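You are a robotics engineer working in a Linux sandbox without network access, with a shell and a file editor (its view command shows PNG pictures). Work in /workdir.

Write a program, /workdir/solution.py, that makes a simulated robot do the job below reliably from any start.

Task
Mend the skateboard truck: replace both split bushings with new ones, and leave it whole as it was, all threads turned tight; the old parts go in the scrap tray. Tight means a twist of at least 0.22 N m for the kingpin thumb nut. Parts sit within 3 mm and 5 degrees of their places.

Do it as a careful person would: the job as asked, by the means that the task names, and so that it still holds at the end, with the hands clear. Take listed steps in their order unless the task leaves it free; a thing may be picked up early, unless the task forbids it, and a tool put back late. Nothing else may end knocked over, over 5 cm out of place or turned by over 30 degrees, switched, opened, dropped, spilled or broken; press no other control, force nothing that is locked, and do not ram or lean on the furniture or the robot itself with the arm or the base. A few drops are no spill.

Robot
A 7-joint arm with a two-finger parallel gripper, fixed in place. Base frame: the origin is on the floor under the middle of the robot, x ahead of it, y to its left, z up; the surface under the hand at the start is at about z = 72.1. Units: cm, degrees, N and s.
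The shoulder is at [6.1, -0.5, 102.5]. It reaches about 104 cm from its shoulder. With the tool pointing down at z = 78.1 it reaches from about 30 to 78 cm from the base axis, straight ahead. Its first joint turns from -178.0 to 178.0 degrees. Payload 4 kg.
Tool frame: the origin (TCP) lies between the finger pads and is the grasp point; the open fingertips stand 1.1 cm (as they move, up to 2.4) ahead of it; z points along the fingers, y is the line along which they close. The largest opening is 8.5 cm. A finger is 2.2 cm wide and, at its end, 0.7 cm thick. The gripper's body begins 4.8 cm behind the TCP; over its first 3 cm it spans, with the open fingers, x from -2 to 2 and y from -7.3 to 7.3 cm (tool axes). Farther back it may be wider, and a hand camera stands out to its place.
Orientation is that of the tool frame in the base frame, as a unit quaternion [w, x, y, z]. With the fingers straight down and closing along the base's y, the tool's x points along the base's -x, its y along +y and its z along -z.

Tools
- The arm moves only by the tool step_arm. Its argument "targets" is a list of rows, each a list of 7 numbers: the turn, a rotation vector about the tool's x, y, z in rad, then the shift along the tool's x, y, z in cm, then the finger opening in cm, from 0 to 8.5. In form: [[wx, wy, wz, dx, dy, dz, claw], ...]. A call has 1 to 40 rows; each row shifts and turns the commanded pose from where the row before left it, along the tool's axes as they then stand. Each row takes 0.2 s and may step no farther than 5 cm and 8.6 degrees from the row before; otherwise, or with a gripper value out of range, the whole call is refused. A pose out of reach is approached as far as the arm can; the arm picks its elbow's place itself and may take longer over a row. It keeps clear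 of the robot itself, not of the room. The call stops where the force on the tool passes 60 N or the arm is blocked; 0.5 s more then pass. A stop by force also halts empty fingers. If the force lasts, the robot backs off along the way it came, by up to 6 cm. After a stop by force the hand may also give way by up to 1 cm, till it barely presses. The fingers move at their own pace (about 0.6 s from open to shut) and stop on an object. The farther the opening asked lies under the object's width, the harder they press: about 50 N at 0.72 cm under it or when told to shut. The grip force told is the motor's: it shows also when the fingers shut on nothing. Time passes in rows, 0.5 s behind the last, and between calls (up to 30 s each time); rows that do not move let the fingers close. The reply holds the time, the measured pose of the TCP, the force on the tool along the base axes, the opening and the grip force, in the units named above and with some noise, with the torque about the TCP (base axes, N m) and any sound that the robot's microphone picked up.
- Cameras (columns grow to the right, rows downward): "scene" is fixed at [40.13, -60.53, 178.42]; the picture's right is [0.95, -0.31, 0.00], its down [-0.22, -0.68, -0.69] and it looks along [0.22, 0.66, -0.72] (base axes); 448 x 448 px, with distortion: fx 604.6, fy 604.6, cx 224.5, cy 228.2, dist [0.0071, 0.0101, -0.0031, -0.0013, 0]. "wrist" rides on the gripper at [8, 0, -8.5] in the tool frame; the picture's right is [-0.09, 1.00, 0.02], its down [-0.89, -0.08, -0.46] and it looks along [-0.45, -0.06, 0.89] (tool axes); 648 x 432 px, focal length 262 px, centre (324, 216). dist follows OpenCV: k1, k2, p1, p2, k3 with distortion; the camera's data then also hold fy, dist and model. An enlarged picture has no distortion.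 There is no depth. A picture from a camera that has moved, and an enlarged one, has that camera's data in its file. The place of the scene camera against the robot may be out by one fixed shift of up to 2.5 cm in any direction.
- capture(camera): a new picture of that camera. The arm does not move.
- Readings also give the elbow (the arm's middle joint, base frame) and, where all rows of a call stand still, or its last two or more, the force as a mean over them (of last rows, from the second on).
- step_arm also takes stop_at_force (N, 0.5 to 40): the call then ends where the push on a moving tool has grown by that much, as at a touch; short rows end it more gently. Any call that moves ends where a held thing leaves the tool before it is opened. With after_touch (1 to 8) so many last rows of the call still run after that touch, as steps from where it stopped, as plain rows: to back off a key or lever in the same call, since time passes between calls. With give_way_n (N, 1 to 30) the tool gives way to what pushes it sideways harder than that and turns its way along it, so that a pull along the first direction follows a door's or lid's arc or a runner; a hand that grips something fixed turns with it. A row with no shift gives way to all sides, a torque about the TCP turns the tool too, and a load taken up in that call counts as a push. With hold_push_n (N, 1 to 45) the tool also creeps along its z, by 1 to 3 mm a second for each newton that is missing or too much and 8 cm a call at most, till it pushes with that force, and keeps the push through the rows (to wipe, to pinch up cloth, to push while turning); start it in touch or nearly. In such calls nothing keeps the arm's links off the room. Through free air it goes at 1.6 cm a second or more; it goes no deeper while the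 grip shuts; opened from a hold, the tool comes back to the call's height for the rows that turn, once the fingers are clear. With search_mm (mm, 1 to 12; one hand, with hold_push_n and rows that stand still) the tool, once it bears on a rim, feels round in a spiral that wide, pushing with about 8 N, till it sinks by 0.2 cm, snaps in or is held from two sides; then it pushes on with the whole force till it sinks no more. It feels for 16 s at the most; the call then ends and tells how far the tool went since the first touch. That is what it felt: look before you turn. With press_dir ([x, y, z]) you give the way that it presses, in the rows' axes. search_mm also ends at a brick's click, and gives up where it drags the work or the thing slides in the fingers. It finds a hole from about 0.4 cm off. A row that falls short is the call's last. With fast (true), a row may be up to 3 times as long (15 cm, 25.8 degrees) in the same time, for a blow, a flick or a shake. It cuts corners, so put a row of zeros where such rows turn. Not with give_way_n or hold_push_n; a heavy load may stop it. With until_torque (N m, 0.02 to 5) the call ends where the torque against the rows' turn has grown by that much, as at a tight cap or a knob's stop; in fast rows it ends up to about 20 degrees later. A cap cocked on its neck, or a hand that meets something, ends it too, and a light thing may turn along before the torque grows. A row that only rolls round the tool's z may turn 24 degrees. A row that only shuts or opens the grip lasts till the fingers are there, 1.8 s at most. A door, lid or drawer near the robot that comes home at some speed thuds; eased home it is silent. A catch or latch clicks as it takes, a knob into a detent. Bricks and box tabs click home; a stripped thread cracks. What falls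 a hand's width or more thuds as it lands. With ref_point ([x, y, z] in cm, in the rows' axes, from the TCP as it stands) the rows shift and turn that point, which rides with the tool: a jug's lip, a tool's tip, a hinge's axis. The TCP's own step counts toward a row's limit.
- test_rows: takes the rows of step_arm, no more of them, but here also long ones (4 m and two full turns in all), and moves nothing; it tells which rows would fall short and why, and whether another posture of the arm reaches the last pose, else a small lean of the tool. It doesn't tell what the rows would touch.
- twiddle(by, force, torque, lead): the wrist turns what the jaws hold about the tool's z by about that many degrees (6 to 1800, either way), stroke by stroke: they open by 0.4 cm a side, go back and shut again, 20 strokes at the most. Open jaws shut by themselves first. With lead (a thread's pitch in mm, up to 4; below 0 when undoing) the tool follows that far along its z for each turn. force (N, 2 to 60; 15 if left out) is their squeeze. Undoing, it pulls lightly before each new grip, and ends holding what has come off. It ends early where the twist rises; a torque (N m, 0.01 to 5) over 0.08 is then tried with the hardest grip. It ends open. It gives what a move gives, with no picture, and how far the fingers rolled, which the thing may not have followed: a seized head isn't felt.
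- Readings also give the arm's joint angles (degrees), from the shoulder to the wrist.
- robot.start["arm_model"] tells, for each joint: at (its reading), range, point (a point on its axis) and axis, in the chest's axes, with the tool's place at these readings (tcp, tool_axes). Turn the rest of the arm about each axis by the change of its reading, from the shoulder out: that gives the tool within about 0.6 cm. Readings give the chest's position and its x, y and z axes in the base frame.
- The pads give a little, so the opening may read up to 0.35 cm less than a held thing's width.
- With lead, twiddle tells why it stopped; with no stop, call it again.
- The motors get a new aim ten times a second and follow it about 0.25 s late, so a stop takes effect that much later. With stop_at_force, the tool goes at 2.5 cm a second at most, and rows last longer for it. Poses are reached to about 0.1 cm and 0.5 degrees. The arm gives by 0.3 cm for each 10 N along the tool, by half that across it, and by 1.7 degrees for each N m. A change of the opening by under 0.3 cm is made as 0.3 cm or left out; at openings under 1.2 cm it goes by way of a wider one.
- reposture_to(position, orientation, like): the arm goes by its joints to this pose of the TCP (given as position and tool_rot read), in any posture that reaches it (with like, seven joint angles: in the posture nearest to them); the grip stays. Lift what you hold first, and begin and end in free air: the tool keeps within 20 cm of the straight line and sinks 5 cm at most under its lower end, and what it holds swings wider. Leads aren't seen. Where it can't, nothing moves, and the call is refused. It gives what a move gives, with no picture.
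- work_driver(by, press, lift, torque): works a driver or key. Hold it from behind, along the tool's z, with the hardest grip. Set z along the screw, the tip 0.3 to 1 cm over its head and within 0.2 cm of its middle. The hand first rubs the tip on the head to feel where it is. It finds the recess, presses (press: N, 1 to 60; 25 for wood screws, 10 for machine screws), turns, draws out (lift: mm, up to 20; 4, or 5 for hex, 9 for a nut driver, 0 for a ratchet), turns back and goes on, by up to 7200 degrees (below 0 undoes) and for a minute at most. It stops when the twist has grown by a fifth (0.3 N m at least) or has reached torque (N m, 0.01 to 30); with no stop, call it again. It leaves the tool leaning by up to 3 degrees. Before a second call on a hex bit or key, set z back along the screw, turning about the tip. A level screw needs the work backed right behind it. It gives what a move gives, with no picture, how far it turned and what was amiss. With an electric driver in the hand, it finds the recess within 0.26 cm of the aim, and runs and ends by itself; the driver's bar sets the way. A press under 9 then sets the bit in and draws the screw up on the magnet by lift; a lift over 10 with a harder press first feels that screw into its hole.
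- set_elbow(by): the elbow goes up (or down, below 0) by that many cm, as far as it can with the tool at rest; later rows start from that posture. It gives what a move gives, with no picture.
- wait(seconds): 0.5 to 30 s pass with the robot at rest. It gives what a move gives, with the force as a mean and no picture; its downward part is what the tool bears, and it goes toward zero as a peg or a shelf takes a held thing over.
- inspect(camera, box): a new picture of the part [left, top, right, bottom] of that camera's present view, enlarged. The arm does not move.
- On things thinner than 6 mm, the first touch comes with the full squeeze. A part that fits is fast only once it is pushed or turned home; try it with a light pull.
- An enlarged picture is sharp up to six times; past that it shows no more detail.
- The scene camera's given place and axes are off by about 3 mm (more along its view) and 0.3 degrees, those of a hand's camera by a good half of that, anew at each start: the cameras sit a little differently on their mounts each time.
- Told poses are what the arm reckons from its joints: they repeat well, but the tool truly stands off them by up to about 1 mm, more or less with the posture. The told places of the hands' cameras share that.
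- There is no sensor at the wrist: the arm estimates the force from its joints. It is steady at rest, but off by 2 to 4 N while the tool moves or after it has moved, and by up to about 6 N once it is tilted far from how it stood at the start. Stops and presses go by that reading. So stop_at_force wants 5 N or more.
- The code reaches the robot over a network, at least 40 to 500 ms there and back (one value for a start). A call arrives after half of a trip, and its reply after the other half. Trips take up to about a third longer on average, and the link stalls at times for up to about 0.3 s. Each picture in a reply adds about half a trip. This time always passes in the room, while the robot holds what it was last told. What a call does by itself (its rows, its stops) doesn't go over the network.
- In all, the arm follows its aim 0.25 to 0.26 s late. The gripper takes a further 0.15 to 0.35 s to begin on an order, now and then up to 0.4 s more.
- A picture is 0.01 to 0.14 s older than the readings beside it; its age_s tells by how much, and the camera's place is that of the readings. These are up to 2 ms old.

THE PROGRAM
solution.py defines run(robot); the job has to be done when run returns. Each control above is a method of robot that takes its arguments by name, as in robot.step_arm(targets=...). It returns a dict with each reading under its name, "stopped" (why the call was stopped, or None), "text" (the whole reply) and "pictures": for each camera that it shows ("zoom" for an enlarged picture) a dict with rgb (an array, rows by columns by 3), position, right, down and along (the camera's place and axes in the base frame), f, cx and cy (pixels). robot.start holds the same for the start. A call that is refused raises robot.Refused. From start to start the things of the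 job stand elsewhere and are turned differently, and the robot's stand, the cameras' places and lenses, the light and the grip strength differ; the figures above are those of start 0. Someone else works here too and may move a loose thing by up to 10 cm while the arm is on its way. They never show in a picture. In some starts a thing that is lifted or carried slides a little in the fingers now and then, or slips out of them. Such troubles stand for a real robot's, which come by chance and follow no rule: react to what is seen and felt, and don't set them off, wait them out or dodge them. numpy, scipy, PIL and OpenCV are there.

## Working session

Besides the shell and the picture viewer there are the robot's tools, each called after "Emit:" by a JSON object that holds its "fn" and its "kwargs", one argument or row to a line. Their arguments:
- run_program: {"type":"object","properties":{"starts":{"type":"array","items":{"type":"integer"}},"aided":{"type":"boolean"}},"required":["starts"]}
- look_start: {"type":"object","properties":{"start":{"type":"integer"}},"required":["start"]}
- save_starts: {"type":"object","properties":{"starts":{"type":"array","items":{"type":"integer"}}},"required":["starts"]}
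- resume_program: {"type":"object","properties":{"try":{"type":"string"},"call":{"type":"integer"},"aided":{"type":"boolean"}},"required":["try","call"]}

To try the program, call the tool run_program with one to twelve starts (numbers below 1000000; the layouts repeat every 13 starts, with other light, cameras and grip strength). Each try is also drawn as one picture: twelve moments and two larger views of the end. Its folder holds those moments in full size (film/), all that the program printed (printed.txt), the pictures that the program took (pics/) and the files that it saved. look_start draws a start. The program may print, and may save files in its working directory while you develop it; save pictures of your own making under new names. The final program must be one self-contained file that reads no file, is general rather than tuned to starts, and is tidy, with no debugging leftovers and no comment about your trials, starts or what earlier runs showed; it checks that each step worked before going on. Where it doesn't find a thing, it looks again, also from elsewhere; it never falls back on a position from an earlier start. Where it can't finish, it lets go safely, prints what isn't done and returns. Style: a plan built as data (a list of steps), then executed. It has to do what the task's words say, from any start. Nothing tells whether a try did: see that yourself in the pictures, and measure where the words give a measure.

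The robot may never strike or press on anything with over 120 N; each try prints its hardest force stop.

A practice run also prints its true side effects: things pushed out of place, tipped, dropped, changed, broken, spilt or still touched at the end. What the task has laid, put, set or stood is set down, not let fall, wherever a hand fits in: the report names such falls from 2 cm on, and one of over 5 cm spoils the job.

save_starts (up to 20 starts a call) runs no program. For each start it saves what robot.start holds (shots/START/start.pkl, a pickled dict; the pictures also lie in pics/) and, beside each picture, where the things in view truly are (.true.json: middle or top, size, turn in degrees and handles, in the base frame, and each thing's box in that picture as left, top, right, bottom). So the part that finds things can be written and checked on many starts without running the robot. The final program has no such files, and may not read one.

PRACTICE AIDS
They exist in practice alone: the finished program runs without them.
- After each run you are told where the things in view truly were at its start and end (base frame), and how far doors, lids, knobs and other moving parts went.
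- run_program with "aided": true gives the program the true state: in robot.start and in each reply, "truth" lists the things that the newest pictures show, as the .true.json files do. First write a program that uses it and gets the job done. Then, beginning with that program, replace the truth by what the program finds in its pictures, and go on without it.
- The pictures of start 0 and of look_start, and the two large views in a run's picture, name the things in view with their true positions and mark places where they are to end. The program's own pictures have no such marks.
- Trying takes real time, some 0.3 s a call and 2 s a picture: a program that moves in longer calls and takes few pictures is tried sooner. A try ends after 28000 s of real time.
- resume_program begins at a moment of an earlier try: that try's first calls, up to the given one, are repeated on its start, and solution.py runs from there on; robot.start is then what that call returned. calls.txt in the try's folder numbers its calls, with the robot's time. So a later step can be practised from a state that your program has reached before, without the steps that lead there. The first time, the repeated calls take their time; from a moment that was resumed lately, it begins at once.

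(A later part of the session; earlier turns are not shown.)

Emit:
{"fn": "run_program", "kwargs": {
  "starts": [200,201,202,203,204,205,206,207,208,209,210,211]
}}

```text
start 200: the program ran to its end; ended at 846 s after 209 calls; force stops 0; side effects: none; picture: runs/028_start200/film.png
truly, at the start (base frame, cm): barrel bushing middle [55.1, 20.7, 73.2], turned -35.0 degrees; wheeled truck hanger middle [66.6, -2.3, 82.7], turned -97.0 degrees; barrel bushing middle [53.4, 12.0, 73.2], turned -82.0 degrees; kingpin thumb nut middle [66.4, -4.4, 84.7], turned -97.0 degrees; split bushing middle [66.4, -4.4, 81.0], turned -97.0 degrees; split bushing middle [66.4, -4.4, 83.0], turned -97.0 degrees; scrap tray inside top [75.4, 21.2, 72.5], turned -90.0 degrees
truly, at the end (base frame, cm): barrel bushing middle [66.4, -4.5, 81.0], turned -147.0 degrees; wheeled truck hanger middle [66.7, -2.3, 82.7], turned -97.0 degrees; barrel bushing middle [66.4, -4.4, 83.0], turned 166.0 degrees; kingpin thumb nut middle [66.4, -4.4, 84.7], turned 99.0 degrees; split bushing middle [78.0, 21.8, 73.2], turned 15.0 degrees; split bushing middle [73.9, 21.7, 73.2], turned 18.0 degrees; scrap tray inside top [75.5, 21.2, 72.5], turned -90.0 degrees; spares tray middle [54.7, 17.3, 72.7], turned -116.0 degrees; scrap tray middle [75.5, 21.2, 73.6], turned -90.0 degrees; truck leaflet middle [93.6, -8.7, 85.3], turned -105.0 degrees
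Done: both bushings are replaced, the nut is tight and the old ones lie in the scrap tray.

start 201: the program ran to its end; ended at 839 s after 211 calls; force stops 0; side effects: none; picture: runs/028_start201/film.png
truly, at the start (base frame, cm): barrel bushing middle [30.9, 56.8, 72.2], turned -59.0 degrees; wheeled truck hanger middle [50.2, 50.7, 81.7], turned -46.0 degrees; barrel bushing middle [35.4, 54.2, 72.2], turned 65.0 degrees; kingpin thumb nut middle [51.7, 49.1, 83.7], turned -46.0 degrees; split bushing middle [51.7, 49.1, 80.0], turned -46.0 degrees; split bushing middle [51.7, 49.1, 82.0], turned -46.0 degrees; scrap tray inside top [39.7, 74.1, 71.5], turned -40.0 degrees
truly, at the end (base frame, cm): barrel bushing middle [51.8, 49.1, 80.0], turned -151.0 degrees; wheeled truck hanger middle [50.3, 50.6, 81.7], turned -46.0 degrees; barrel bushing middle [51.8, 49.1, 82.0], turned 4.0 degrees; kingpin thumb nut middle [51.7, 49.1, 83.7], turned -59.0 degrees; split bushing middle [40.6, 72.4, 72.2], turned 67.0 degrees; split bushing middle [40.3, 75.8, 72.2], turned 65.0 degrees; scrap tray inside top [39.7, 74.3, 71.5], turned -40.0 degrees; spares tray middle [33.6, 57.7, 71.7], turned -44.0 degrees
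Done: both bushings are replaced, the nut is tight and the old ones lie in the scrap tray.

start 202: the program ran to its end; ended at 826 s after 217 calls; force stops 0; side effects: none; picture: runs/028_start202/film.png
truly, at the start (base frame, cm): barrel bushing middle [51.6, 25.1, 72.6], turned -38.0 degrees; wheeled truck hanger middle [64.0, -5.3, 82.1], turned -89.0 degrees; barrel bushing middle [53.1, 18.1, 72.6], turned 126.0 degrees; kingpin thumb nut middle [64.1, -7.5, 84.3], turned 51.0 degrees; split bushing middle [64.1, -7.5, 82.5], turned -89.0 degrees; scrap tray inside top [71.2, 16.5, 71.9], turned -94.0 degrees
truly, at the end (base frame, cm): wheeled truck hanger middle [64.1, -5.3, 82.1], turned -89.0 degrees; barrel bushing middle [64.1, -7.5, 82.5], turned 21.0 degrees; kingpin thumb nut middle [64.1, -7.5, 84.1], turned 74.0 degrees; split bushing middle [73.3, 16.9, 72.6], turned 14.0 degrees; split bushing middle [68.8, 13.2, 72.6], turned 14.0 degrees; scrap tray inside top [71.4, 16.5, 71.9], turned -94.0 degrees; spares tray middle [53.6, 23.0, 72.1], turned -72.0 degrees; scrap tray middle [71.4, 16.5, 73.0], turned -94.0 degrees; truck leaflet middle [89.6, -9.0, 84.8], turned -93.0 degrees
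Done: both bushings are replaced, the nut is tight and the old ones lie in the scrap tray.

start 203: the program ran to its end; ended at 824 s after 208 calls; force stops 0; side effects: none; picture: runs/028_start203/film.png
truly, at the start (base frame, cm): barrel bushing middle [61.9, 40.0, 73.9], turned -86.0 degrees; wheeled truck hanger middle [65.7, 7.8, 83.4], turned -92.0 degrees; barrel bushing middle [58.8, 34.4, 73.9], turned -119.0 degrees; kingpin thumb nut middle [65.6, 5.7, 85.4], turned 38.0 degrees; split bushing middle [65.6, 5.7, 83.7], turned -92.0 degrees; scrap tray inside top [72.7, 30.9, 73.2], turned -93.0 degrees
truly, at the end (base frame, cm): wheeled truck hanger middle [65.7, 7.9, 83.4], turned -93.0 degrees; barrel bushing middle [65.6, 5.6, 83.7], turned 119.0 degrees; kingpin thumb nut middle [65.6, 5.7, 85.4], turned 74.0 degrees; split bushing middle [70.6, 29.0, 73.9], turned 25.0 degrees; split bushing middle [73.7, 31.9, 73.9], turned 26.0 degrees; scrap tray inside top [72.7, 30.9, 73.2], turned -93.0 degrees; scrap tray middle [72.7, 30.9, 74.3], turned -93.0 degrees; spares tray middle [58.8, 39.1, 73.4], turned -115.0 degrees
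Done: both bushings are replaced, the nut is tight and the old ones lie in the scrap tray.

start 204: the program ran to its end; ended at 853 s after 209 calls; force stops 0; side effects: none; picture: runs/028_start204/film.png
truly, at the start (base frame, cm): barrel bushing middle [57.1, 44.0, 72.3], turned 72.0 degrees; wheeled truck hanger middle [71.8, 21.4, 81.8], turned -85.0 degrees; barrel bushing middle [59.1, 37.2, 72.3], turned 126.0 degrees; kingpin thumb nut middle [72.0, 19.2, 83.9], turned -85.0 degrees; split bushing middle [72.0, 19.2, 82.2], turned -85.0 degrees; scrap tray inside top [76.8, 51.1, 71.6], turned -99.0 degrees
truly, at the end (base frame, cm): barrel bushing middle [72.0, 19.2, 82.2], turned -57.0 degrees; wheeled truck hanger middle [71.9, 21.4, 81.8], turned -84.0 degrees; kingpin thumb nut middle [72.0, 19.2, 83.9], turned 81.0 degrees; split bushing middle [77.0, 49.4, 72.3], turned 35.0 degrees; split bushing middle [78.5, 52.3, 72.3], turned 39.0 degrees; scrap tray inside top [76.9, 51.2, 71.6], turned -99.0 degrees; spares tray middle [59.2, 40.9, 71.8], turned -46.0 degrees
Done: both bushings are replaced, the nut is tight and the old ones lie in the scrap tray.

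start 205: the program ran to its end; ended at 798 s after 207 calls; force stops 0; side effects: none; picture: runs/028_start205/film.png
truly, at the start (base frame, cm): barrel bushing middle [58.1, 33.8, 74.0], turned -15.0 degrees; wheeled truck hanger middle [71.9, 10.9, 83.5], turned -84.0 degrees; barrel bushing middle [54.4, 26.2, 74.0], turned -9.0 degrees; kingpin thumb nut middle [72.2, 8.7, 85.7], turned 100.0 degrees; split bushing middle [72.2, 8.7, 81.8], turned -84.0 degrees; split bushing middle [72.2, 8.7, 83.8], turned -84.0 degrees; scrap tray inside top [77.1, 34.0, 73.3], turned -68.0 degrees; spares tray middle [57.6, 28.9, 73.5], turned -115.0 degrees
truly, at the end (base frame, cm): barrel bushing middle [72.2, 8.7, 81.8], turned -114.0 degrees; wheeled truck hanger middle [71.9, 10.8, 83.5], turned -83.0 degrees; barrel bushing middle [72.2, 8.7, 83.8], turned -92.0 degrees; kingpin thumb nut middle [72.2, 8.7, 85.5], turned 96.0 degrees; split bushing middle [75.3, 33.3, 74.0], turned 26.0 degrees; split bushing middle [78.4, 35.2, 74.0], turned 25.0 degrees; scrap tray inside top [77.3, 34.1, 73.3], turned -68.0 degrees; spares tray middle [57.6, 28.9, 73.5], turned -115.0 degrees; truck leaflet middle [96.7, 6.0, 86.1], turned -85.0 degrees; scrap tray middle [77.3, 34.1, 74.4], turned -68.0 degrees
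Done: both bushings are replaced, the nut is tight and the old ones lie in the scrap tray.

start 206: the program ran to its end; ended at 825 s after 210 calls; force stops 0; side effects: none; picture: runs/028_start206/film.png
truly, at the start (base frame, cm): barrel bushing middle [58.1, 18.6, 72.8], turned 32.0 degrees; wheeled truck hanger middle [65.4, -7.8, 82.3], turned -85.0 degrees; barrel bushing middle [62.9, 15.7, 72.8], turned 76.0 degrees; kingpin thumb nut middle [65.6, -10.0, 84.5], turned -175.0 degrees; split bushing middle [65.6, -10.0, 80.6], turned -85.0 degrees; split bushing middle [65.6, -10.0, 82.6], turned -85.0 degrees; scrap tray inside top [77.0, 18.2, 72.1], turned -119.0 degrees; spares tray middle [61.3, 16.7, 72.3], turned -71.0 degrees; scrap tray middle [77.0, 18.2, 73.2], turned -119.0 degrees
truly, at the end (base frame, cm): barrel bushing middle [65.7, -10.0, 82.6], turned -69.0 degrees; wheeled truck hanger middle [65.5, -7.9, 82.3], turned -86.0 degrees; barrel bushing middle [65.6, -10.1, 80.6], turned -25.0 degrees; kingpin thumb nut middle [65.6, -10.0, 84.3], turned -145.0 degrees; split bushing middle [78.8, 19.4, 72.8], turned 15.0 degrees; split bushing middle [76.1, 17.5, 72.8], turned 16.0 degrees; scrap tray inside top [77.0, 18.2, 72.1], turned -119.0 degrees; spares tray middle [61.3, 16.7, 72.3], turned -71.0 degrees
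Done: both bushings are replaced, the nut is tight and the old ones lie in the scrap tray.

start 207: the program ran to its end; ended at 847 s after 211 calls; force stops 0; side effects: none; picture: runs/028_start207/film.png
truly, at the start (base frame, cm): barrel bushing middle [26.3, 57.1, 72.8], turned 117.0 degrees; wheeled truck hanger middle [50.1, 50.9, 82.3], turned -50.0 degrees; barrel bushing middle [31.9, 53.3, 72.8], turned 86.0 degrees; kingpin thumb nut middle [51.6, 49.3, 84.3], turned -50.0 degrees; split bushing middle [51.6, 49.3, 82.6], turned -50.0 degrees; scrap tray inside top [41.3, 74.3, 72.1], turned -53.0 degrees; spares tray middle [29.9, 56.8, 72.3], turned -39.0 degrees
truly, at the end (base frame, cm): wheeled truck hanger middle [50.2, 50.9, 82.3], turned -50.0 degrees; barrel bushing middle [51.6, 49.3, 82.6], turned -24.0 degrees; kingpin thumb nut middle [51.6, 49.3, 84.3], turned -45.0 degrees; split bushing middle [41.3, 73.0, 72.8], turned 66.0 degrees; split bushing middle [42.1, 76.6, 72.8], turned 67.0 degrees; scrap tray inside top [41.4, 74.6, 72.1], turned -53.0 degrees; spares tray middle [29.9, 56.8, 72.3], turned -39.0 degrees
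Done: both bushings are replaced, the nut is tight and the old ones lie in the scrap tray.

start 208: the program ran to its end; ended at 847 s after 211 calls; force stops 0; side effects: none; picture: runs/028_start208/film.png
truly, at the start (base frame, cm): barrel bushing middle [58.9, 24.2, 73.2], turned 16.0 degrees; wheeled truck hanger middle [73.2, 5.1, 82.7], turned -91.0 degrees; barrel bushing middle [57.0, 19.6, 73.2], turned -124.0 degrees; kingpin thumb nut middle [73.1, 2.9, 84.7], turned -91.0 degrees; split bushing middle [73.1, 2.9, 81.1], turned -91.0 degrees; split bushing middle [73.1, 2.9, 83.1], turned -91.0 degrees; scrap tray inside top [80.8, 26.8, 72.5], turned -75.0 degrees; spares tray middle [58.2, 20.1, 72.7], turned -93.0 degrees
truly, at the end (base frame, cm): wheeled truck hanger middle [73.2, 5.0, 82.7], turned -92.0 degrees; barrel bushing middle [73.2, 2.9, 83.1], turned 129.0 degrees; kingpin thumb nut middle [73.1, 2.9, 84.7], turned -105.0 degrees; split bushing middle [80.0, 26.3, 73.2], turned 21.0 degrees; split bushing middle [83.0, 27.6, 73.2], turned 20.0 degrees; scrap tray inside top [80.8, 26.8, 72.5], turned -75.0 degrees; spares tray middle [58.2, 20.1, 72.7], turned -93.0 degrees; scrap tray middle [80.8, 26.8, 73.6], turned -75.0 degrees
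Done: both bushings are replaced, the nut is tight and the old ones lie in the scrap tray.

start 209: the program ran to its end; ended at 770 s after 213 calls; force stops 0; side effects: none; picture: runs/028_start209/film.png
truly, at the start (base frame, cm): barrel bushing middle [24.2, 61.7, 72.6], turned 2.0 degrees; wheeled truck hanger middle [50.7, 43.5, 82.1], turned -52.0 degrees; barrel bushing middle [24.3, 55.4, 72.6], turned 55.0 degrees; kingpin thumb nut middle [52.0, 41.8, 84.4], turned -150.0 degrees; split bushing middle [52.0, 41.8, 82.5], turned -52.0 degrees; scrap tray inside top [37.2, 68.3, 71.9], turned -38.0 degrees
truly, at the end (base frame, cm): wheeled truck hanger middle [50.7, 43.5, 82.1], turned -52.0 degrees; barrel bushing middle [52.0, 41.8, 82.5], turned -27.0 degrees; kingpin thumb nut middle [52.0, 41.8, 84.1], turned -129.0 degrees; split bushing middle [36.9, 65.4, 72.6], turned 66.0 degrees; split bushing middle [35.4, 71.5, 72.6], turned 61.0 degrees; scrap tray inside top [37.2, 68.3, 71.9], turned -38.0 degrees; spares tray middle [25.2, 58.2, 72.1], turned -66.0 degrees; truck leaflet middle [63.3, 67.5, 84.8], turned -50.0 degrees
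Done: both bushings are replaced, the nut is tight and the old ones lie in the scrap tray.

start 210: the program ran to its end; ended at 919 s after 224 calls; force stops 0; side effects: none; picture: runs/028_start210/film.png
truly, at the start (base frame, cm): barrel bushing middle [54.7, 20.1, 72.6], turned -16.0 degrees; wheeled truck hanger middle [71.5, -0.4, 82.1], turned -92.0 degrees; barrel bushing middle [60.3, 12.1, 72.6], turned 99.0 degrees; kingpin thumb nut middle [71.4, -2.6, 84.1], turned -92.0 degrees; split bushing middle [71.4, -2.6, 82.4], turned -92.0 degrees; scrap tray inside top [77.9, 25.5, 71.9], turned -101.0 degrees; spares tray middle [58.4, 17.0, 72.1], turned -46.0 degrees
truly, at the end (base frame, cm): wheeled truck hanger middle [71.5, -0.4, 82.1], turned -94.0 degrees; barrel bushing middle [71.4, -2.6, 82.4], turned -10.0 degrees; kingpin thumb nut middle [71.4, -2.6, 84.1], turned -70.0 degrees; split bushing middle [76.6, 25.7, 72.6], turned 20.0 degrees; split bushing middle [79.9, 26.2, 72.6], turned 20.0 degrees; scrap tray inside top [78.1, 25.5, 71.9], turned -101.0 degrees; spares tray middle [58.4, 17.0, 72.1], turned -46.0 degrees; truck leaflet middle [96.9, 3.9, 84.7], turned -92.0 degrees; scrap tray middle [78.1, 25.5, 73.0], turned -101.0 degrees
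Done: both bushings are replaced, the nut is tight and the old ones lie in the scrap tray.

start 211: the program ran to its end; ended at 843 s after 209 calls; force stops 0; side effects: none; picture: runs/028_start211/film.png
truly, at the start (base frame, cm): barrel bushing middle [59.5, 25.8, 73.2], turned -173.0 degrees; wheeled truck hanger middle [69.3, 1.1, 82.7], turned -92.0 degrees; barrel bushing middle [55.0, 21.2, 73.2], turned -12.0 degrees; kingpin thumb nut middle [69.2, -1.1, 84.9], turned 168.0 degrees; split bushing middle [69.2, -1.1, 81.1], turned -92.0 degrees; split bushing middle [69.2, -1.1, 83.1], turned -92.0 degrees; scrap tray inside top [82.8, 25.9, 72.5], turned -89.0 degrees
truly, at the end (base frame, cm): barrel bushing middle [69.3, -1.1, 81.1], turned 125.0 degrees; wheeled truck hanger middle [69.3, 1.0, 82.7], turned -92.0 degrees; barrel bushing middle [69.2, -1.2, 83.1], turned -149.0 degrees; kingpin thumb nut middle [69.2, -1.1, 84.8], turned -169.0 degrees; split bushing middle [81.0, 25.2, 73.2], turned 16.0 degrees; split bushing middle [84.2, 26.2, 73.2], turned 18.0 degrees; scrap tray inside top [82.9, 25.9, 72.5], turned -89.0 degrees; spares tray middle [59.0, 24.0, 72.7], turned -137.0 degrees; truck leaflet middle [91.8, -6.5, 85.4], turned -93.0 degrees
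Done: both bushings are replaced, the nut is tight and the old ones lie in the scrap tray.
```

```bash
cd /workdir; for d in runs/01[6-9]_* runs/02[0-7]_*; do f=$d/log.txt; [ -f $f ] || f=$d/printed.txt; [ -f $f ] || continue; awk -v d=$(basename $d) '/! DROP/{drop=NR} /^Setback.*(left the tool|slipped)/{ if (!drop || NR-drop>12) print d, substr($0,9,60)}' $f; done | head -40; ls runs/028_start200; grep -c . runs/028_start200/calls.txt; grep twiddle runs/028_start200/calls.txt | cut -c1-260 | tail -3
```

```text
020_start8 (scrap the lower split bushing): stopped in row 5: the held 
021_start11 (lift off the hanger and lay it aside): stopped in row 5: th
021_start3 (scrap the lower split bushing): stopped in row 14: the held
022_start14 (scrap the lower split bushing): stopped in row 11: the held
calls.txt
film
film.png
pics
printed.txt
solution.py
209
190 737.1 s twiddle
194 810.6 s twiddle
198 827.5 s twiddle
```

```bash
cd /workdir && for d in runs/026_*; do echo -n "$(basename $d): "; grep "M see_grip" $d/log.txt | awk '{k=$3$4; if(k==p) printf "%s%s %s ", $3,$4,$5; p=k}'; echo -n " | moved: "; awk '/^STEP undo/{s=1} s&&/^  L /{print $2}' $d/log.txt | uniq | tr '\n' ' '; echo; done; grep -h "twiddle" runs/026_start10[0-3]/log.txt | grep torque | cut -c1-20,130-330 | tail -4
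```

```text
026_start100:  | moved: 
026_start101:  | moved: 
026_start102:  | moved: 
026_start103:  | moved: OLD_BUSHING 
026_start104:  | moved: 
026_start105:  | moved: 
026_start106:  | moved: 
026_start107: HANGER[94] 0.55  | moved: 
026_start108:  | moved: 
026_start109:  | moved: 
026_start110:  | moved: 
026_start111:  | moved: NEW_BUSHING 
   .188 twiddle{'by'7] gap 4.55 0.1  ['fingers rolled: 720.0', 'strokes: 5']
   .192 twiddle{'by'] gap 4.61 0.1 the twist at the wrist rose to the torque asked for ['fingers rolled: 685.0', 'strokes: 6']
   .196 twiddle{'by' gap 4.68 0.2 the twist at the wrist rose to the torque asked for ['fingers rolled: 60.0', 'strokes: 3']
   .200 twiddle{'by' gap 4.61 0.0 the twist at the wrist rose to the torque asked for ['fingers rolled: 1.0', 'strokes: 2']
```

Emit:
{"fn": "run_program", "kwargs": {
  "starts": [3,8,11,14,300,301,302,303,304,305,306,307]
}}

```text
start 3: the program ran to its end; ended at 805 s after 209 calls; force stops 0; side effects: none; picture: runs/029_start3/film.png
truly, at the start (base frame, cm): barrel bushing middle [59.5, 25.8, 73.2], turned -173.0 degrees; wheeled truck hanger middle [69.3, 1.1, 82.7], turned -92.0 degrees; barrel bushing middle [55.0, 21.2, 73.2], turned -12.0 degrees; kingpin thumb nut middle [69.2, -1.1, 84.9], turned 168.0 degrees; split bushing middle [69.2, -1.1, 81.1], turned -92.0 degrees; split bushing middle [69.2, -1.1, 83.1], turned -92.0 degrees; scrap tray inside top [82.8, 25.9, 72.5], turned -89.0 degrees; spares tray middle [59.0, 24.0, 72.7], turned -137.0 degrees
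truly, at the end (base frame, cm): barrel bushing middle [69.2, -1.1, 81.1], turned 125.0 degrees; wheeled truck hanger middle [69.3, 1.0, 82.7], turned -92.0 degrees; barrel bushing middle [69.2, -1.2, 83.1], turned -149.0 degrees; kingpin thumb nut middle [69.2, -1.1, 84.8], turned 151.0 degrees; split bushing middle [81.0, 25.9, 73.2], turned 20.0 degrees; split bushing middle [84.2, 26.9, 73.2], turned 21.0 degrees; scrap tray inside top [82.9, 25.9, 72.5], turned -89.0 degrees; spares tray middle [59.0, 24.0, 72.7], turned -137.0 degrees; truck leaflet middle [91.8, -6.5, 85.4], turned -93.0 degrees
Done: both bushings are replaced, the nut is tight and the old ones lie in the scrap tray.

start 8: the program ran to its end; ended at 840 s after 208 calls; force stops 0; side effects: none; picture: runs/029_start8/film.png
truly, at the start (base frame, cm): barrel bushing middle [61.9, 40.0, 73.9], turned -86.0 degrees; wheeled truck hanger middle [65.7, 7.9, 83.4], turned -92.0 degrees; barrel bushing middle [58.8, 34.4, 73.9], turned -119.0 degrees; kingpin thumb nut middle [65.6, 5.7, 85.4], turned 38.0 degrees; split bushing middle [65.6, 5.7, 83.7], turned -92.0 degrees; scrap tray inside top [72.7, 30.9, 73.2], turned -93.0 degrees
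truly, at the end (base frame, cm): wheeled truck hanger middle [65.8, 7.8, 83.4], turned -91.0 degrees; barrel bushing middle [65.7, 5.7, 83.7], turned 122.0 degrees; kingpin thumb nut middle [65.6, 5.7, 85.4], turned 39.0 degrees; split bushing middle [74.2, 31.1, 73.9], turned -5.0 degrees; split bushing middle [71.3, 32.1, 73.9], turned 25.0 degrees; scrap tray inside top [72.8, 31.0, 73.2], turned -93.0 degrees; scrap tray middle [72.8, 31.0, 74.3], turned -93.0 degrees; truck leaflet middle [91.9, 4.5, 86.1], turned -92.0 degrees; spares tray middle [58.8, 39.1, 73.4], turned -115.0 degrees
Done: both bushings are replaced, the nut is tight and the old ones lie in the scrap tray.

start 11: the program ran to its end; ended at 859 s after 244 calls; force stops 0; side effects: none; picture: runs/029_start11/film.png
truly, at the start (base frame, cm): barrel bushing middle [58.1, 18.6, 72.8], turned 32.0 degrees; wheeled truck hanger middle [65.4, -7.8, 82.3], turned -85.0 degrees; barrel bushing middle [62.9, 15.8, 72.8], turned 76.0 degrees; kingpin thumb nut middle [65.6, -10.0, 84.5], turned -175.0 degrees; split bushing middle [65.6, -10.0, 82.6], turned -85.0 degrees; scrap tray inside top [77.0, 18.2, 72.1], turned -119.0 degrees
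truly, at the end (base frame, cm): wheeled truck hanger middle [65.5, -7.8, 82.3], turned -85.0 degrees; kingpin thumb nut middle [65.6, -10.0, 84.3], turned 164.0 degrees; split bushing middle [75.7, 17.9, 72.8], turned 15.0 degrees; split bushing middle [79.1, 18.6, 72.8], turned 15.0 degrees; scrap tray inside top [77.1, 18.2, 72.1], turned -119.0 degrees; spares tray middle [61.3, 16.7, 72.3], turned -71.0 degrees; truck leaflet middle [93.0, -13.6, 84.9], turned -81.0 degrees; scrap tray middle [77.1, 18.2, 73.2], turned -119.0 degrees
Done: both bushings are replaced, the nut is tight and the old ones lie in the scrap tray.

start 14: the program ran to its end; ended at 889 s after 207 calls; force stops 0; side effects: none; picture: runs/029_start14/film.png
truly, at the start (base frame, cm): barrel bushing middle [24.2, 61.7, 72.6], turned 2.0 degrees; wheeled truck hanger middle [50.7, 43.5, 82.1], turned -52.0 degrees; barrel bushing middle [24.3, 55.4, 72.6], turned 55.0 degrees; kingpin thumb nut middle [52.0, 41.8, 84.4], turned -150.0 degrees; split bushing middle [52.0, 41.8, 82.5], turned -52.0 degrees; scrap tray inside top [37.2, 68.3, 71.9], turned -38.0 degrees; spares tray middle [25.2, 58.2, 72.1], turned -66.0 degrees
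truly, at the end (base frame, cm): wheeled truck hanger middle [50.7, 43.5, 82.1], turned -52.0 degrees; barrel bushing middle [52.1, 41.8, 82.5], turned -26.0 degrees; kingpin thumb nut middle [52.0, 41.8, 84.1], turned -128.0 degrees; split bushing middle [37.6, 64.8, 72.6], turned 66.0 degrees; split bushing middle [37.1, 69.2, 72.6], turned 66.0 degrees; scrap tray inside top [37.2, 68.4, 71.9], turned -38.0 degrees; spares tray middle [25.2, 58.2, 72.1], turned -66.0 degrees
Done: both bushings are replaced, the nut is tight and the old ones lie in the scrap tray.

start 300: the program ran to its end; ended at 821 s after 213 calls; force stops 0; side effects: none; picture: runs/029_start300/film.png
truly, at the start (base frame, cm): barrel bushing middle [24.2, 61.7, 72.6], turned 2.0 degrees; wheeled truck hanger middle [50.7, 43.5, 82.1], turned -52.0 degrees; barrel bushing middle [24.3, 55.4, 72.6], turned 55.0 degrees; kingpin thumb nut middle [52.0, 41.8, 84.4], turned -150.0 degrees; split bushing middle [52.0, 41.8, 80.5], turned -52.0 degrees; split bushing middle [52.0, 41.8, 82.5], turned -52.0 degrees; scrap tray inside top [37.2, 68.3, 71.9], turned -38.0 degrees
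truly, at the end (base frame, cm): barrel bushing middle [52.0, 41.9, 82.5], turned -124.0 degrees; wheeled truck hanger middle [50.7, 43.5, 82.1], turned -51.0 degrees; barrel bushing middle [52.0, 41.8, 80.5], turned -26.0 degrees; kingpin thumb nut middle [52.0, 41.8, 84.1], turned -129.0 degrees; split bushing middle [35.6, 66.9, 72.6], turned 66.0 degrees; split bushing middle [35.4, 71.6, 72.6], turned 66.0 degrees; scrap tray inside top [37.2, 68.4, 71.9], turned -38.0 degrees; spares tray middle [25.2, 58.2, 72.1], turned -66.0 degrees; truck leaflet middle [63.3, 67.5, 84.8], turned -50.0 degrees
Done: both bushings are replaced, the nut is tight and the old ones lie in the scrap tray.

start 301: the program ran to its end; ended at 1031 s after 286 calls; force stops 0; side effects: none; picture: runs/029_start301/film.png
truly, at the start (base frame, cm): barrel bushing middle [54.7, 20.1, 72.6], turned -16.0 degrees; wheeled truck hanger middle [71.5, -0.4, 82.1], turned -92.0 degrees; barrel bushing middle [60.3, 12.1, 72.6], turned 99.0 degrees; kingpin thumb nut middle [71.4, -2.6, 84.1], turned -92.0 degrees; split bushing middle [71.4, -2.6, 80.4], turned -92.0 degrees; split bushing middle [71.4, -2.6, 82.4], turned -92.0 degrees; scrap tray inside top [77.9, 25.5, 71.9], turned -101.0 degrees
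truly, at the end (base frame, cm): barrel bushing middle [71.4, -2.6, 80.4], turned -67.0 degrees; wheeled truck hanger middle [71.5, -0.4, 82.1], turned -92.0 degrees; barrel bushing middle [71.5, -2.6, 82.4], turned 2.0 degrees; kingpin thumb nut middle [71.4, -2.6, 84.1], turned 79.0 degrees; split bushing middle [82.2, 31.5, 72.6], turned 22.0 degrees; split bushing middle [80.5, 28.7, 72.6], turned 1.0 degrees; scrap tray inside top [80.5, 30.6, 71.9], turned -123.0 degrees; spares tray middle [55.7, 20.1, 72.1], turned -39.0 degrees; truck leaflet middle [96.9, 3.9, 84.7], turned -92.0 degrees
Setback (lift off the hanger and lay it aside): stopped in row 6: the held thing left the tool; the commanded pose is now the measured one
Setback (lift off the hanger and lay it aside): stopped in row 23: the held thing left the tool; the commanded pose is now the measured one
Done: both bushings are replaced, the nut is tight and the old ones lie in the scrap tray.

start 302: the program ran to its end; ended at 1324 s after 263 calls; force stops 0; side effects: none; picture: runs/029_start302/film.png
truly, at the start (base frame, cm): barrel bushing middle [59.5, 25.8, 73.2], turned -173.0 degrees; wheeled truck hanger middle [69.3, 1.1, 82.7], turned -92.0 degrees; barrel bushing middle [55.0, 21.2, 73.2], turned -12.0 degrees; kingpin thumb nut middle [69.2, -1.1, 84.9], turned 168.0 degrees; split bushing middle [69.2, -1.1, 83.1], turned -92.0 degrees; scrap tray inside top [82.8, 25.9, 72.5], turned -89.0 degrees
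truly, at the end (base frame, cm): wheeled truck hanger middle [69.3, 1.1, 82.7], turned -92.0 degrees; barrel bushing middle [69.3, -1.1, 83.1], turned -148.0 degrees; kingpin thumb nut middle [69.2, -1.1, 84.8], turned -169.0 degrees; split bushing middle [80.9, 25.9, 73.2], turned 19.0 degrees; split bushing middle [84.6, 26.5, 73.2], turned 20.0 degrees; scrap tray inside top [83.0, 25.9, 72.5], turned -89.0 degrees; spares tray middle [59.0, 24.0, 72.7], turned -137.0 degrees; truck leaflet middle [91.8, -6.5, 85.4], turned -93.0 degrees
Setback (turn the thumb nut tight): the nut bound above its seat
Done: both bushings are replaced, the nut is tight and the old ones lie in the scrap tray.

start 303: the program ran to its end; ended at 838 s after 207 calls; force stops 0; side effects: none; picture: runs/029_start303/film.png
truly, at the start (base frame, cm): barrel bushing middle [69.2, -6.9, 73.1], turned 162.0 degrees; wheeled truck hanger middle [61.0, -30.7, 82.6], turned -134.0 degrees; barrel bushing middle [68.0, -11.7, 73.1], turned -3.0 degrees; kingpin thumb nut middle [59.5, -32.3, 84.9], turned 117.0 degrees; split bushing middle [59.5, -32.3, 83.0], turned -134.0 degrees; scrap tray inside top [80.9, -20.9, 72.4], turned -114.0 degrees
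truly, at the end (base frame, cm): barrel bushing middle [59.5, -32.3, 83.0], turned 27.0 degrees; wheeled truck hanger middle [61.0, -30.7, 82.6], turned -135.0 degrees; kingpin thumb nut middle [59.5, -32.3, 84.6], turned 136.0 degrees; split bushing middle [79.1, -21.2, 73.1], turned -16.0 degrees; split bushing middle [82.7, -21.1, 73.1], turned -13.0 degrees; scrap tray inside top [80.9, -20.9, 72.4], turned -114.0 degrees; spares tray middle [70.5, -10.0, 72.6], turned -98.0 degrees; scrap tray middle [80.9, -20.9, 73.5], turned -114.0 degrees
Done: both bushings are replaced, the nut is tight and the old ones lie in the scrap tray.

start 304: the program ran to its end; ended at 971 s after 253 calls; force stops 0; side effects: none; picture: runs/029_start304/film.png
truly, at the start (base frame, cm): barrel bushing middle [55.1, 20.7, 73.2], turned -35.0 degrees; wheeled truck hanger middle [66.6, -2.3, 82.7], turned -97.0 degrees; barrel bushing middle [53.4, 12.0, 73.2], turned -82.0 degrees; kingpin thumb nut middle [66.4, -4.4, 84.7], turned -97.0 degrees; split bushing middle [66.4, -4.4, 81.0], turned -97.0 degrees; split bushing middle [66.4, -4.4, 83.0], turned -97.0 degrees; scrap tray inside top [75.4, 21.2, 72.5], turned -90.0 degrees; spares tray middle [54.7, 17.3, 72.7], turned -116.0 degrees
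truly, at the end (base frame, cm): barrel bushing middle [66.4, -4.5, 81.0], turned -122.0 degrees; wheeled truck hanger middle [66.7, -2.3, 82.7], turned -96.0 degrees; barrel bushing middle [66.4, -4.5, 83.0], turned 166.0 degrees; kingpin thumb nut middle [66.4, -4.4, 84.7], turned -118.0 degrees; split bushing middle [76.9, 23.1, 73.2], turned 17.0 degrees; split bushing middle [72.9, 19.1, 73.2], turned 17.0 degrees; scrap tray inside top [75.4, 21.3, 72.5], turned -90.0 degrees; spares tray middle [54.7, 17.3, 72.7], turned -116.0 degrees; scrap tray middle [75.4, 21.3, 73.6], turned -90.0 degrees
Setback (lift off the hanger and lay it aside): it did not come to stand where it should
Setback (fit the hanger): something was in the hand's way
Done: both bushings are replaced, the nut is tight and the old ones lie in the scrap tray.

start 305: the program ran to its end; ended at 911 s after 226 calls; force stops 0; side effects: none; picture: runs/029_start305/film.png
truly, at the start (base frame, cm): barrel bushing middle [30.9, 56.8, 72.2], turned -59.0 degrees; wheeled truck hanger middle [50.2, 50.7, 81.7], turned -46.0 degrees; barrel bushing middle [35.4, 54.2, 72.2], turned 65.0 degrees; kingpin thumb nut middle [51.7, 49.1, 83.7], turned -46.0 degrees; split bushing middle [51.7, 49.1, 80.0], turned -46.0 degrees; split bushing middle [51.7, 49.1, 82.0], turned -46.0 degrees; scrap tray inside top [39.7, 74.1, 71.5], turned -40.0 degrees
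truly, at the end (base frame, cm): barrel bushing middle [51.8, 49.1, 82.0], turned -154.0 degrees; wheeled truck hanger middle [50.2, 50.6, 81.7], turned -45.0 degrees; kingpin thumb nut middle [51.7, 49.1, 83.7], turned 165.0 degrees; split bushing middle [38.5, 72.6, 72.2], turned 66.0 degrees; split bushing middle [40.2, 75.5, 72.2], turned 62.0 degrees; scrap tray inside top [39.7, 74.2, 71.5], turned -40.0 degrees; spares tray middle [33.6, 57.7, 71.7], turned -44.0 degrees; scrap tray middle [39.7, 74.2, 72.6], turned -40.0 degrees
Done: both bushings are replaced, the nut is tight and the old ones lie in the scrap tray.

start 306: the program ran to its end; ended at 772 s after 208 calls; force stops 0; side effects: none; picture: runs/029_start306/film.png
truly, at the start (base frame, cm): barrel bushing middle [51.6, 25.1, 72.6], turned -38.0 degrees; wheeled truck hanger middle [64.0, -5.3, 82.1], turned -89.0 degrees; barrel bushing middle [53.1, 18.1, 72.6], turned 126.0 degrees; kingpin thumb nut middle [64.1, -7.5, 84.3], turned 51.0 degrees; split bushing middle [64.1, -7.5, 82.5], turned -89.0 degrees; scrap tray inside top [71.2, 16.5, 71.9], turned -94.0 degrees; spares tray middle [53.6, 23.0, 72.1], turned -72.0 degrees
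truly, at the end (base frame, cm): wheeled truck hanger middle [64.1, -5.4, 82.1], turned -89.0 degrees; barrel bushing middle [64.1, -7.5, 82.5], turned 21.0 degrees; kingpin thumb nut middle [64.1, -7.5, 84.1], turned 77.0 degrees; split bushing middle [73.2, 16.9, 72.6], turned 15.0 degrees; split bushing middle [69.3, 17.1, 72.6], turned 15.0 degrees; scrap tray inside top [71.2, 16.5, 71.9], turned -94.0 degrees; spares tray middle [53.6, 23.0, 72.1], turned -72.0 degrees; scrap tray middle [71.2, 16.5, 73.0], turned -94.0 degrees; truck leaflet middle [89.6, -9.0, 84.8], turned -93.0 degrees
Done: both bushings are replaced, the nut is tight and the old ones lie in the scrap tray.

start 307: the program ran to its end; ended at 922 s after 219 calls; force stops 0; side effects: none; picture: runs/029_start307/film.png
truly, at the start (base frame, cm): barrel bushing middle [61.9, 40.0, 73.9], turned -86.0 degrees; wheeled truck hanger middle [65.7, 7.9, 83.4], turned -92.0 degrees; barrel bushing middle [58.8, 34.4, 73.9], turned -119.0 degrees; kingpin thumb nut middle [65.6, 5.7, 85.4], turned 38.0 degrees; split bushing middle [65.6, 5.7, 83.7], turned -92.0 degrees; scrap tray inside top [72.7, 30.9, 73.2], turned -93.0 degrees
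truly, at the end (base frame, cm): wheeled truck hanger middle [65.7, 7.8, 83.4], turned -91.0 degrees; barrel bushing middle [65.7, 5.7, 83.7], turned 120.0 degrees; kingpin thumb nut middle [65.6, 5.7, 85.4], turned 71.0 degrees; split bushing middle [70.6, 28.5, 73.9], turned 25.0 degrees; split bushing middle [73.2, 31.8, 73.9], turned 24.0 degrees; scrap tray inside top [72.8, 31.0, 73.2], turned -93.0 degrees; truck leaflet middle [91.9, 4.5, 86.1], turned -92.0 degrees; scrap tray middle [72.8, 31.0, 74.3], turned -93.0 degrees
Done: both bushings are replaced, the nut is tight and the old ones lie in the scrap tray.
```

```bash
cd /workdir && ls && ls runs | tail -30 && ls runs/029_start301 && cat runs/029_start301/printed.txt | head -60 && wc -l solution.py src/*.py
```

```text
__pycache__
data
dev
pics
runs
shots
solution.py
src
start0
027_start20
027_start22
027_start23
027_start25
027_start4
027_start8
028_start200
028_start201
028_start202
028_start203
028_start204
028_start205
028_start206
028_start207
028_start208
028_start209
028_start210
028_start211
029_start11
029_start14
029_start3
029_start300
029_start301
029_start302
029_start303
029_start304
029_start305
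029_start306
029_start307
029_start8
calls.txt
film
film.png
pics
printed.txt
solution.py
Setback (lift off the hanger and lay it aside): stopped in row 6: the held thing left the tool; the commanded pose is now the measured one
Setback (lift off the hanger and lay it aside): stopped in row 23: the held thing left the tool; the commanded pose is now the measured one
Done: both bushings are replaced, the nut is tight and the old ones lie in the scrap tray.
  1335 solution.py
    97 src/a_head.py
    83 src/b_shapes.py
   162 src/c_parts.py
   193 src/d_vision.py
   126 src/e_arm.py
   286 src/f_bench.py
   311 src/g_job.py
    77 src/h_plan.py
  2670 total
```

```bash
cd /workdir && for s in 302 304; do echo == $s; ls runs/029_start$s; cat runs/029_start$s/printed.txt | head -40; done
```

```text
== 302
calls.txt
film
film.png
pics
printed.txt
solution.py
Setback (turn the thumb nut tight): the nut bound above its seat
Done: both bushings are replaced, the nut is tight and the old ones lie in the scrap tray.
== 304
calls.txt
film
film.png
pics
printed.txt
solution.py
Setback (lift off the hanger and lay it aside): it did not come to stand where it should
Setback (fit the hanger): something was in the hand's way
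Done: both bushings are replaced, the nut is tight and the old ones lie in the scrap tray.
```

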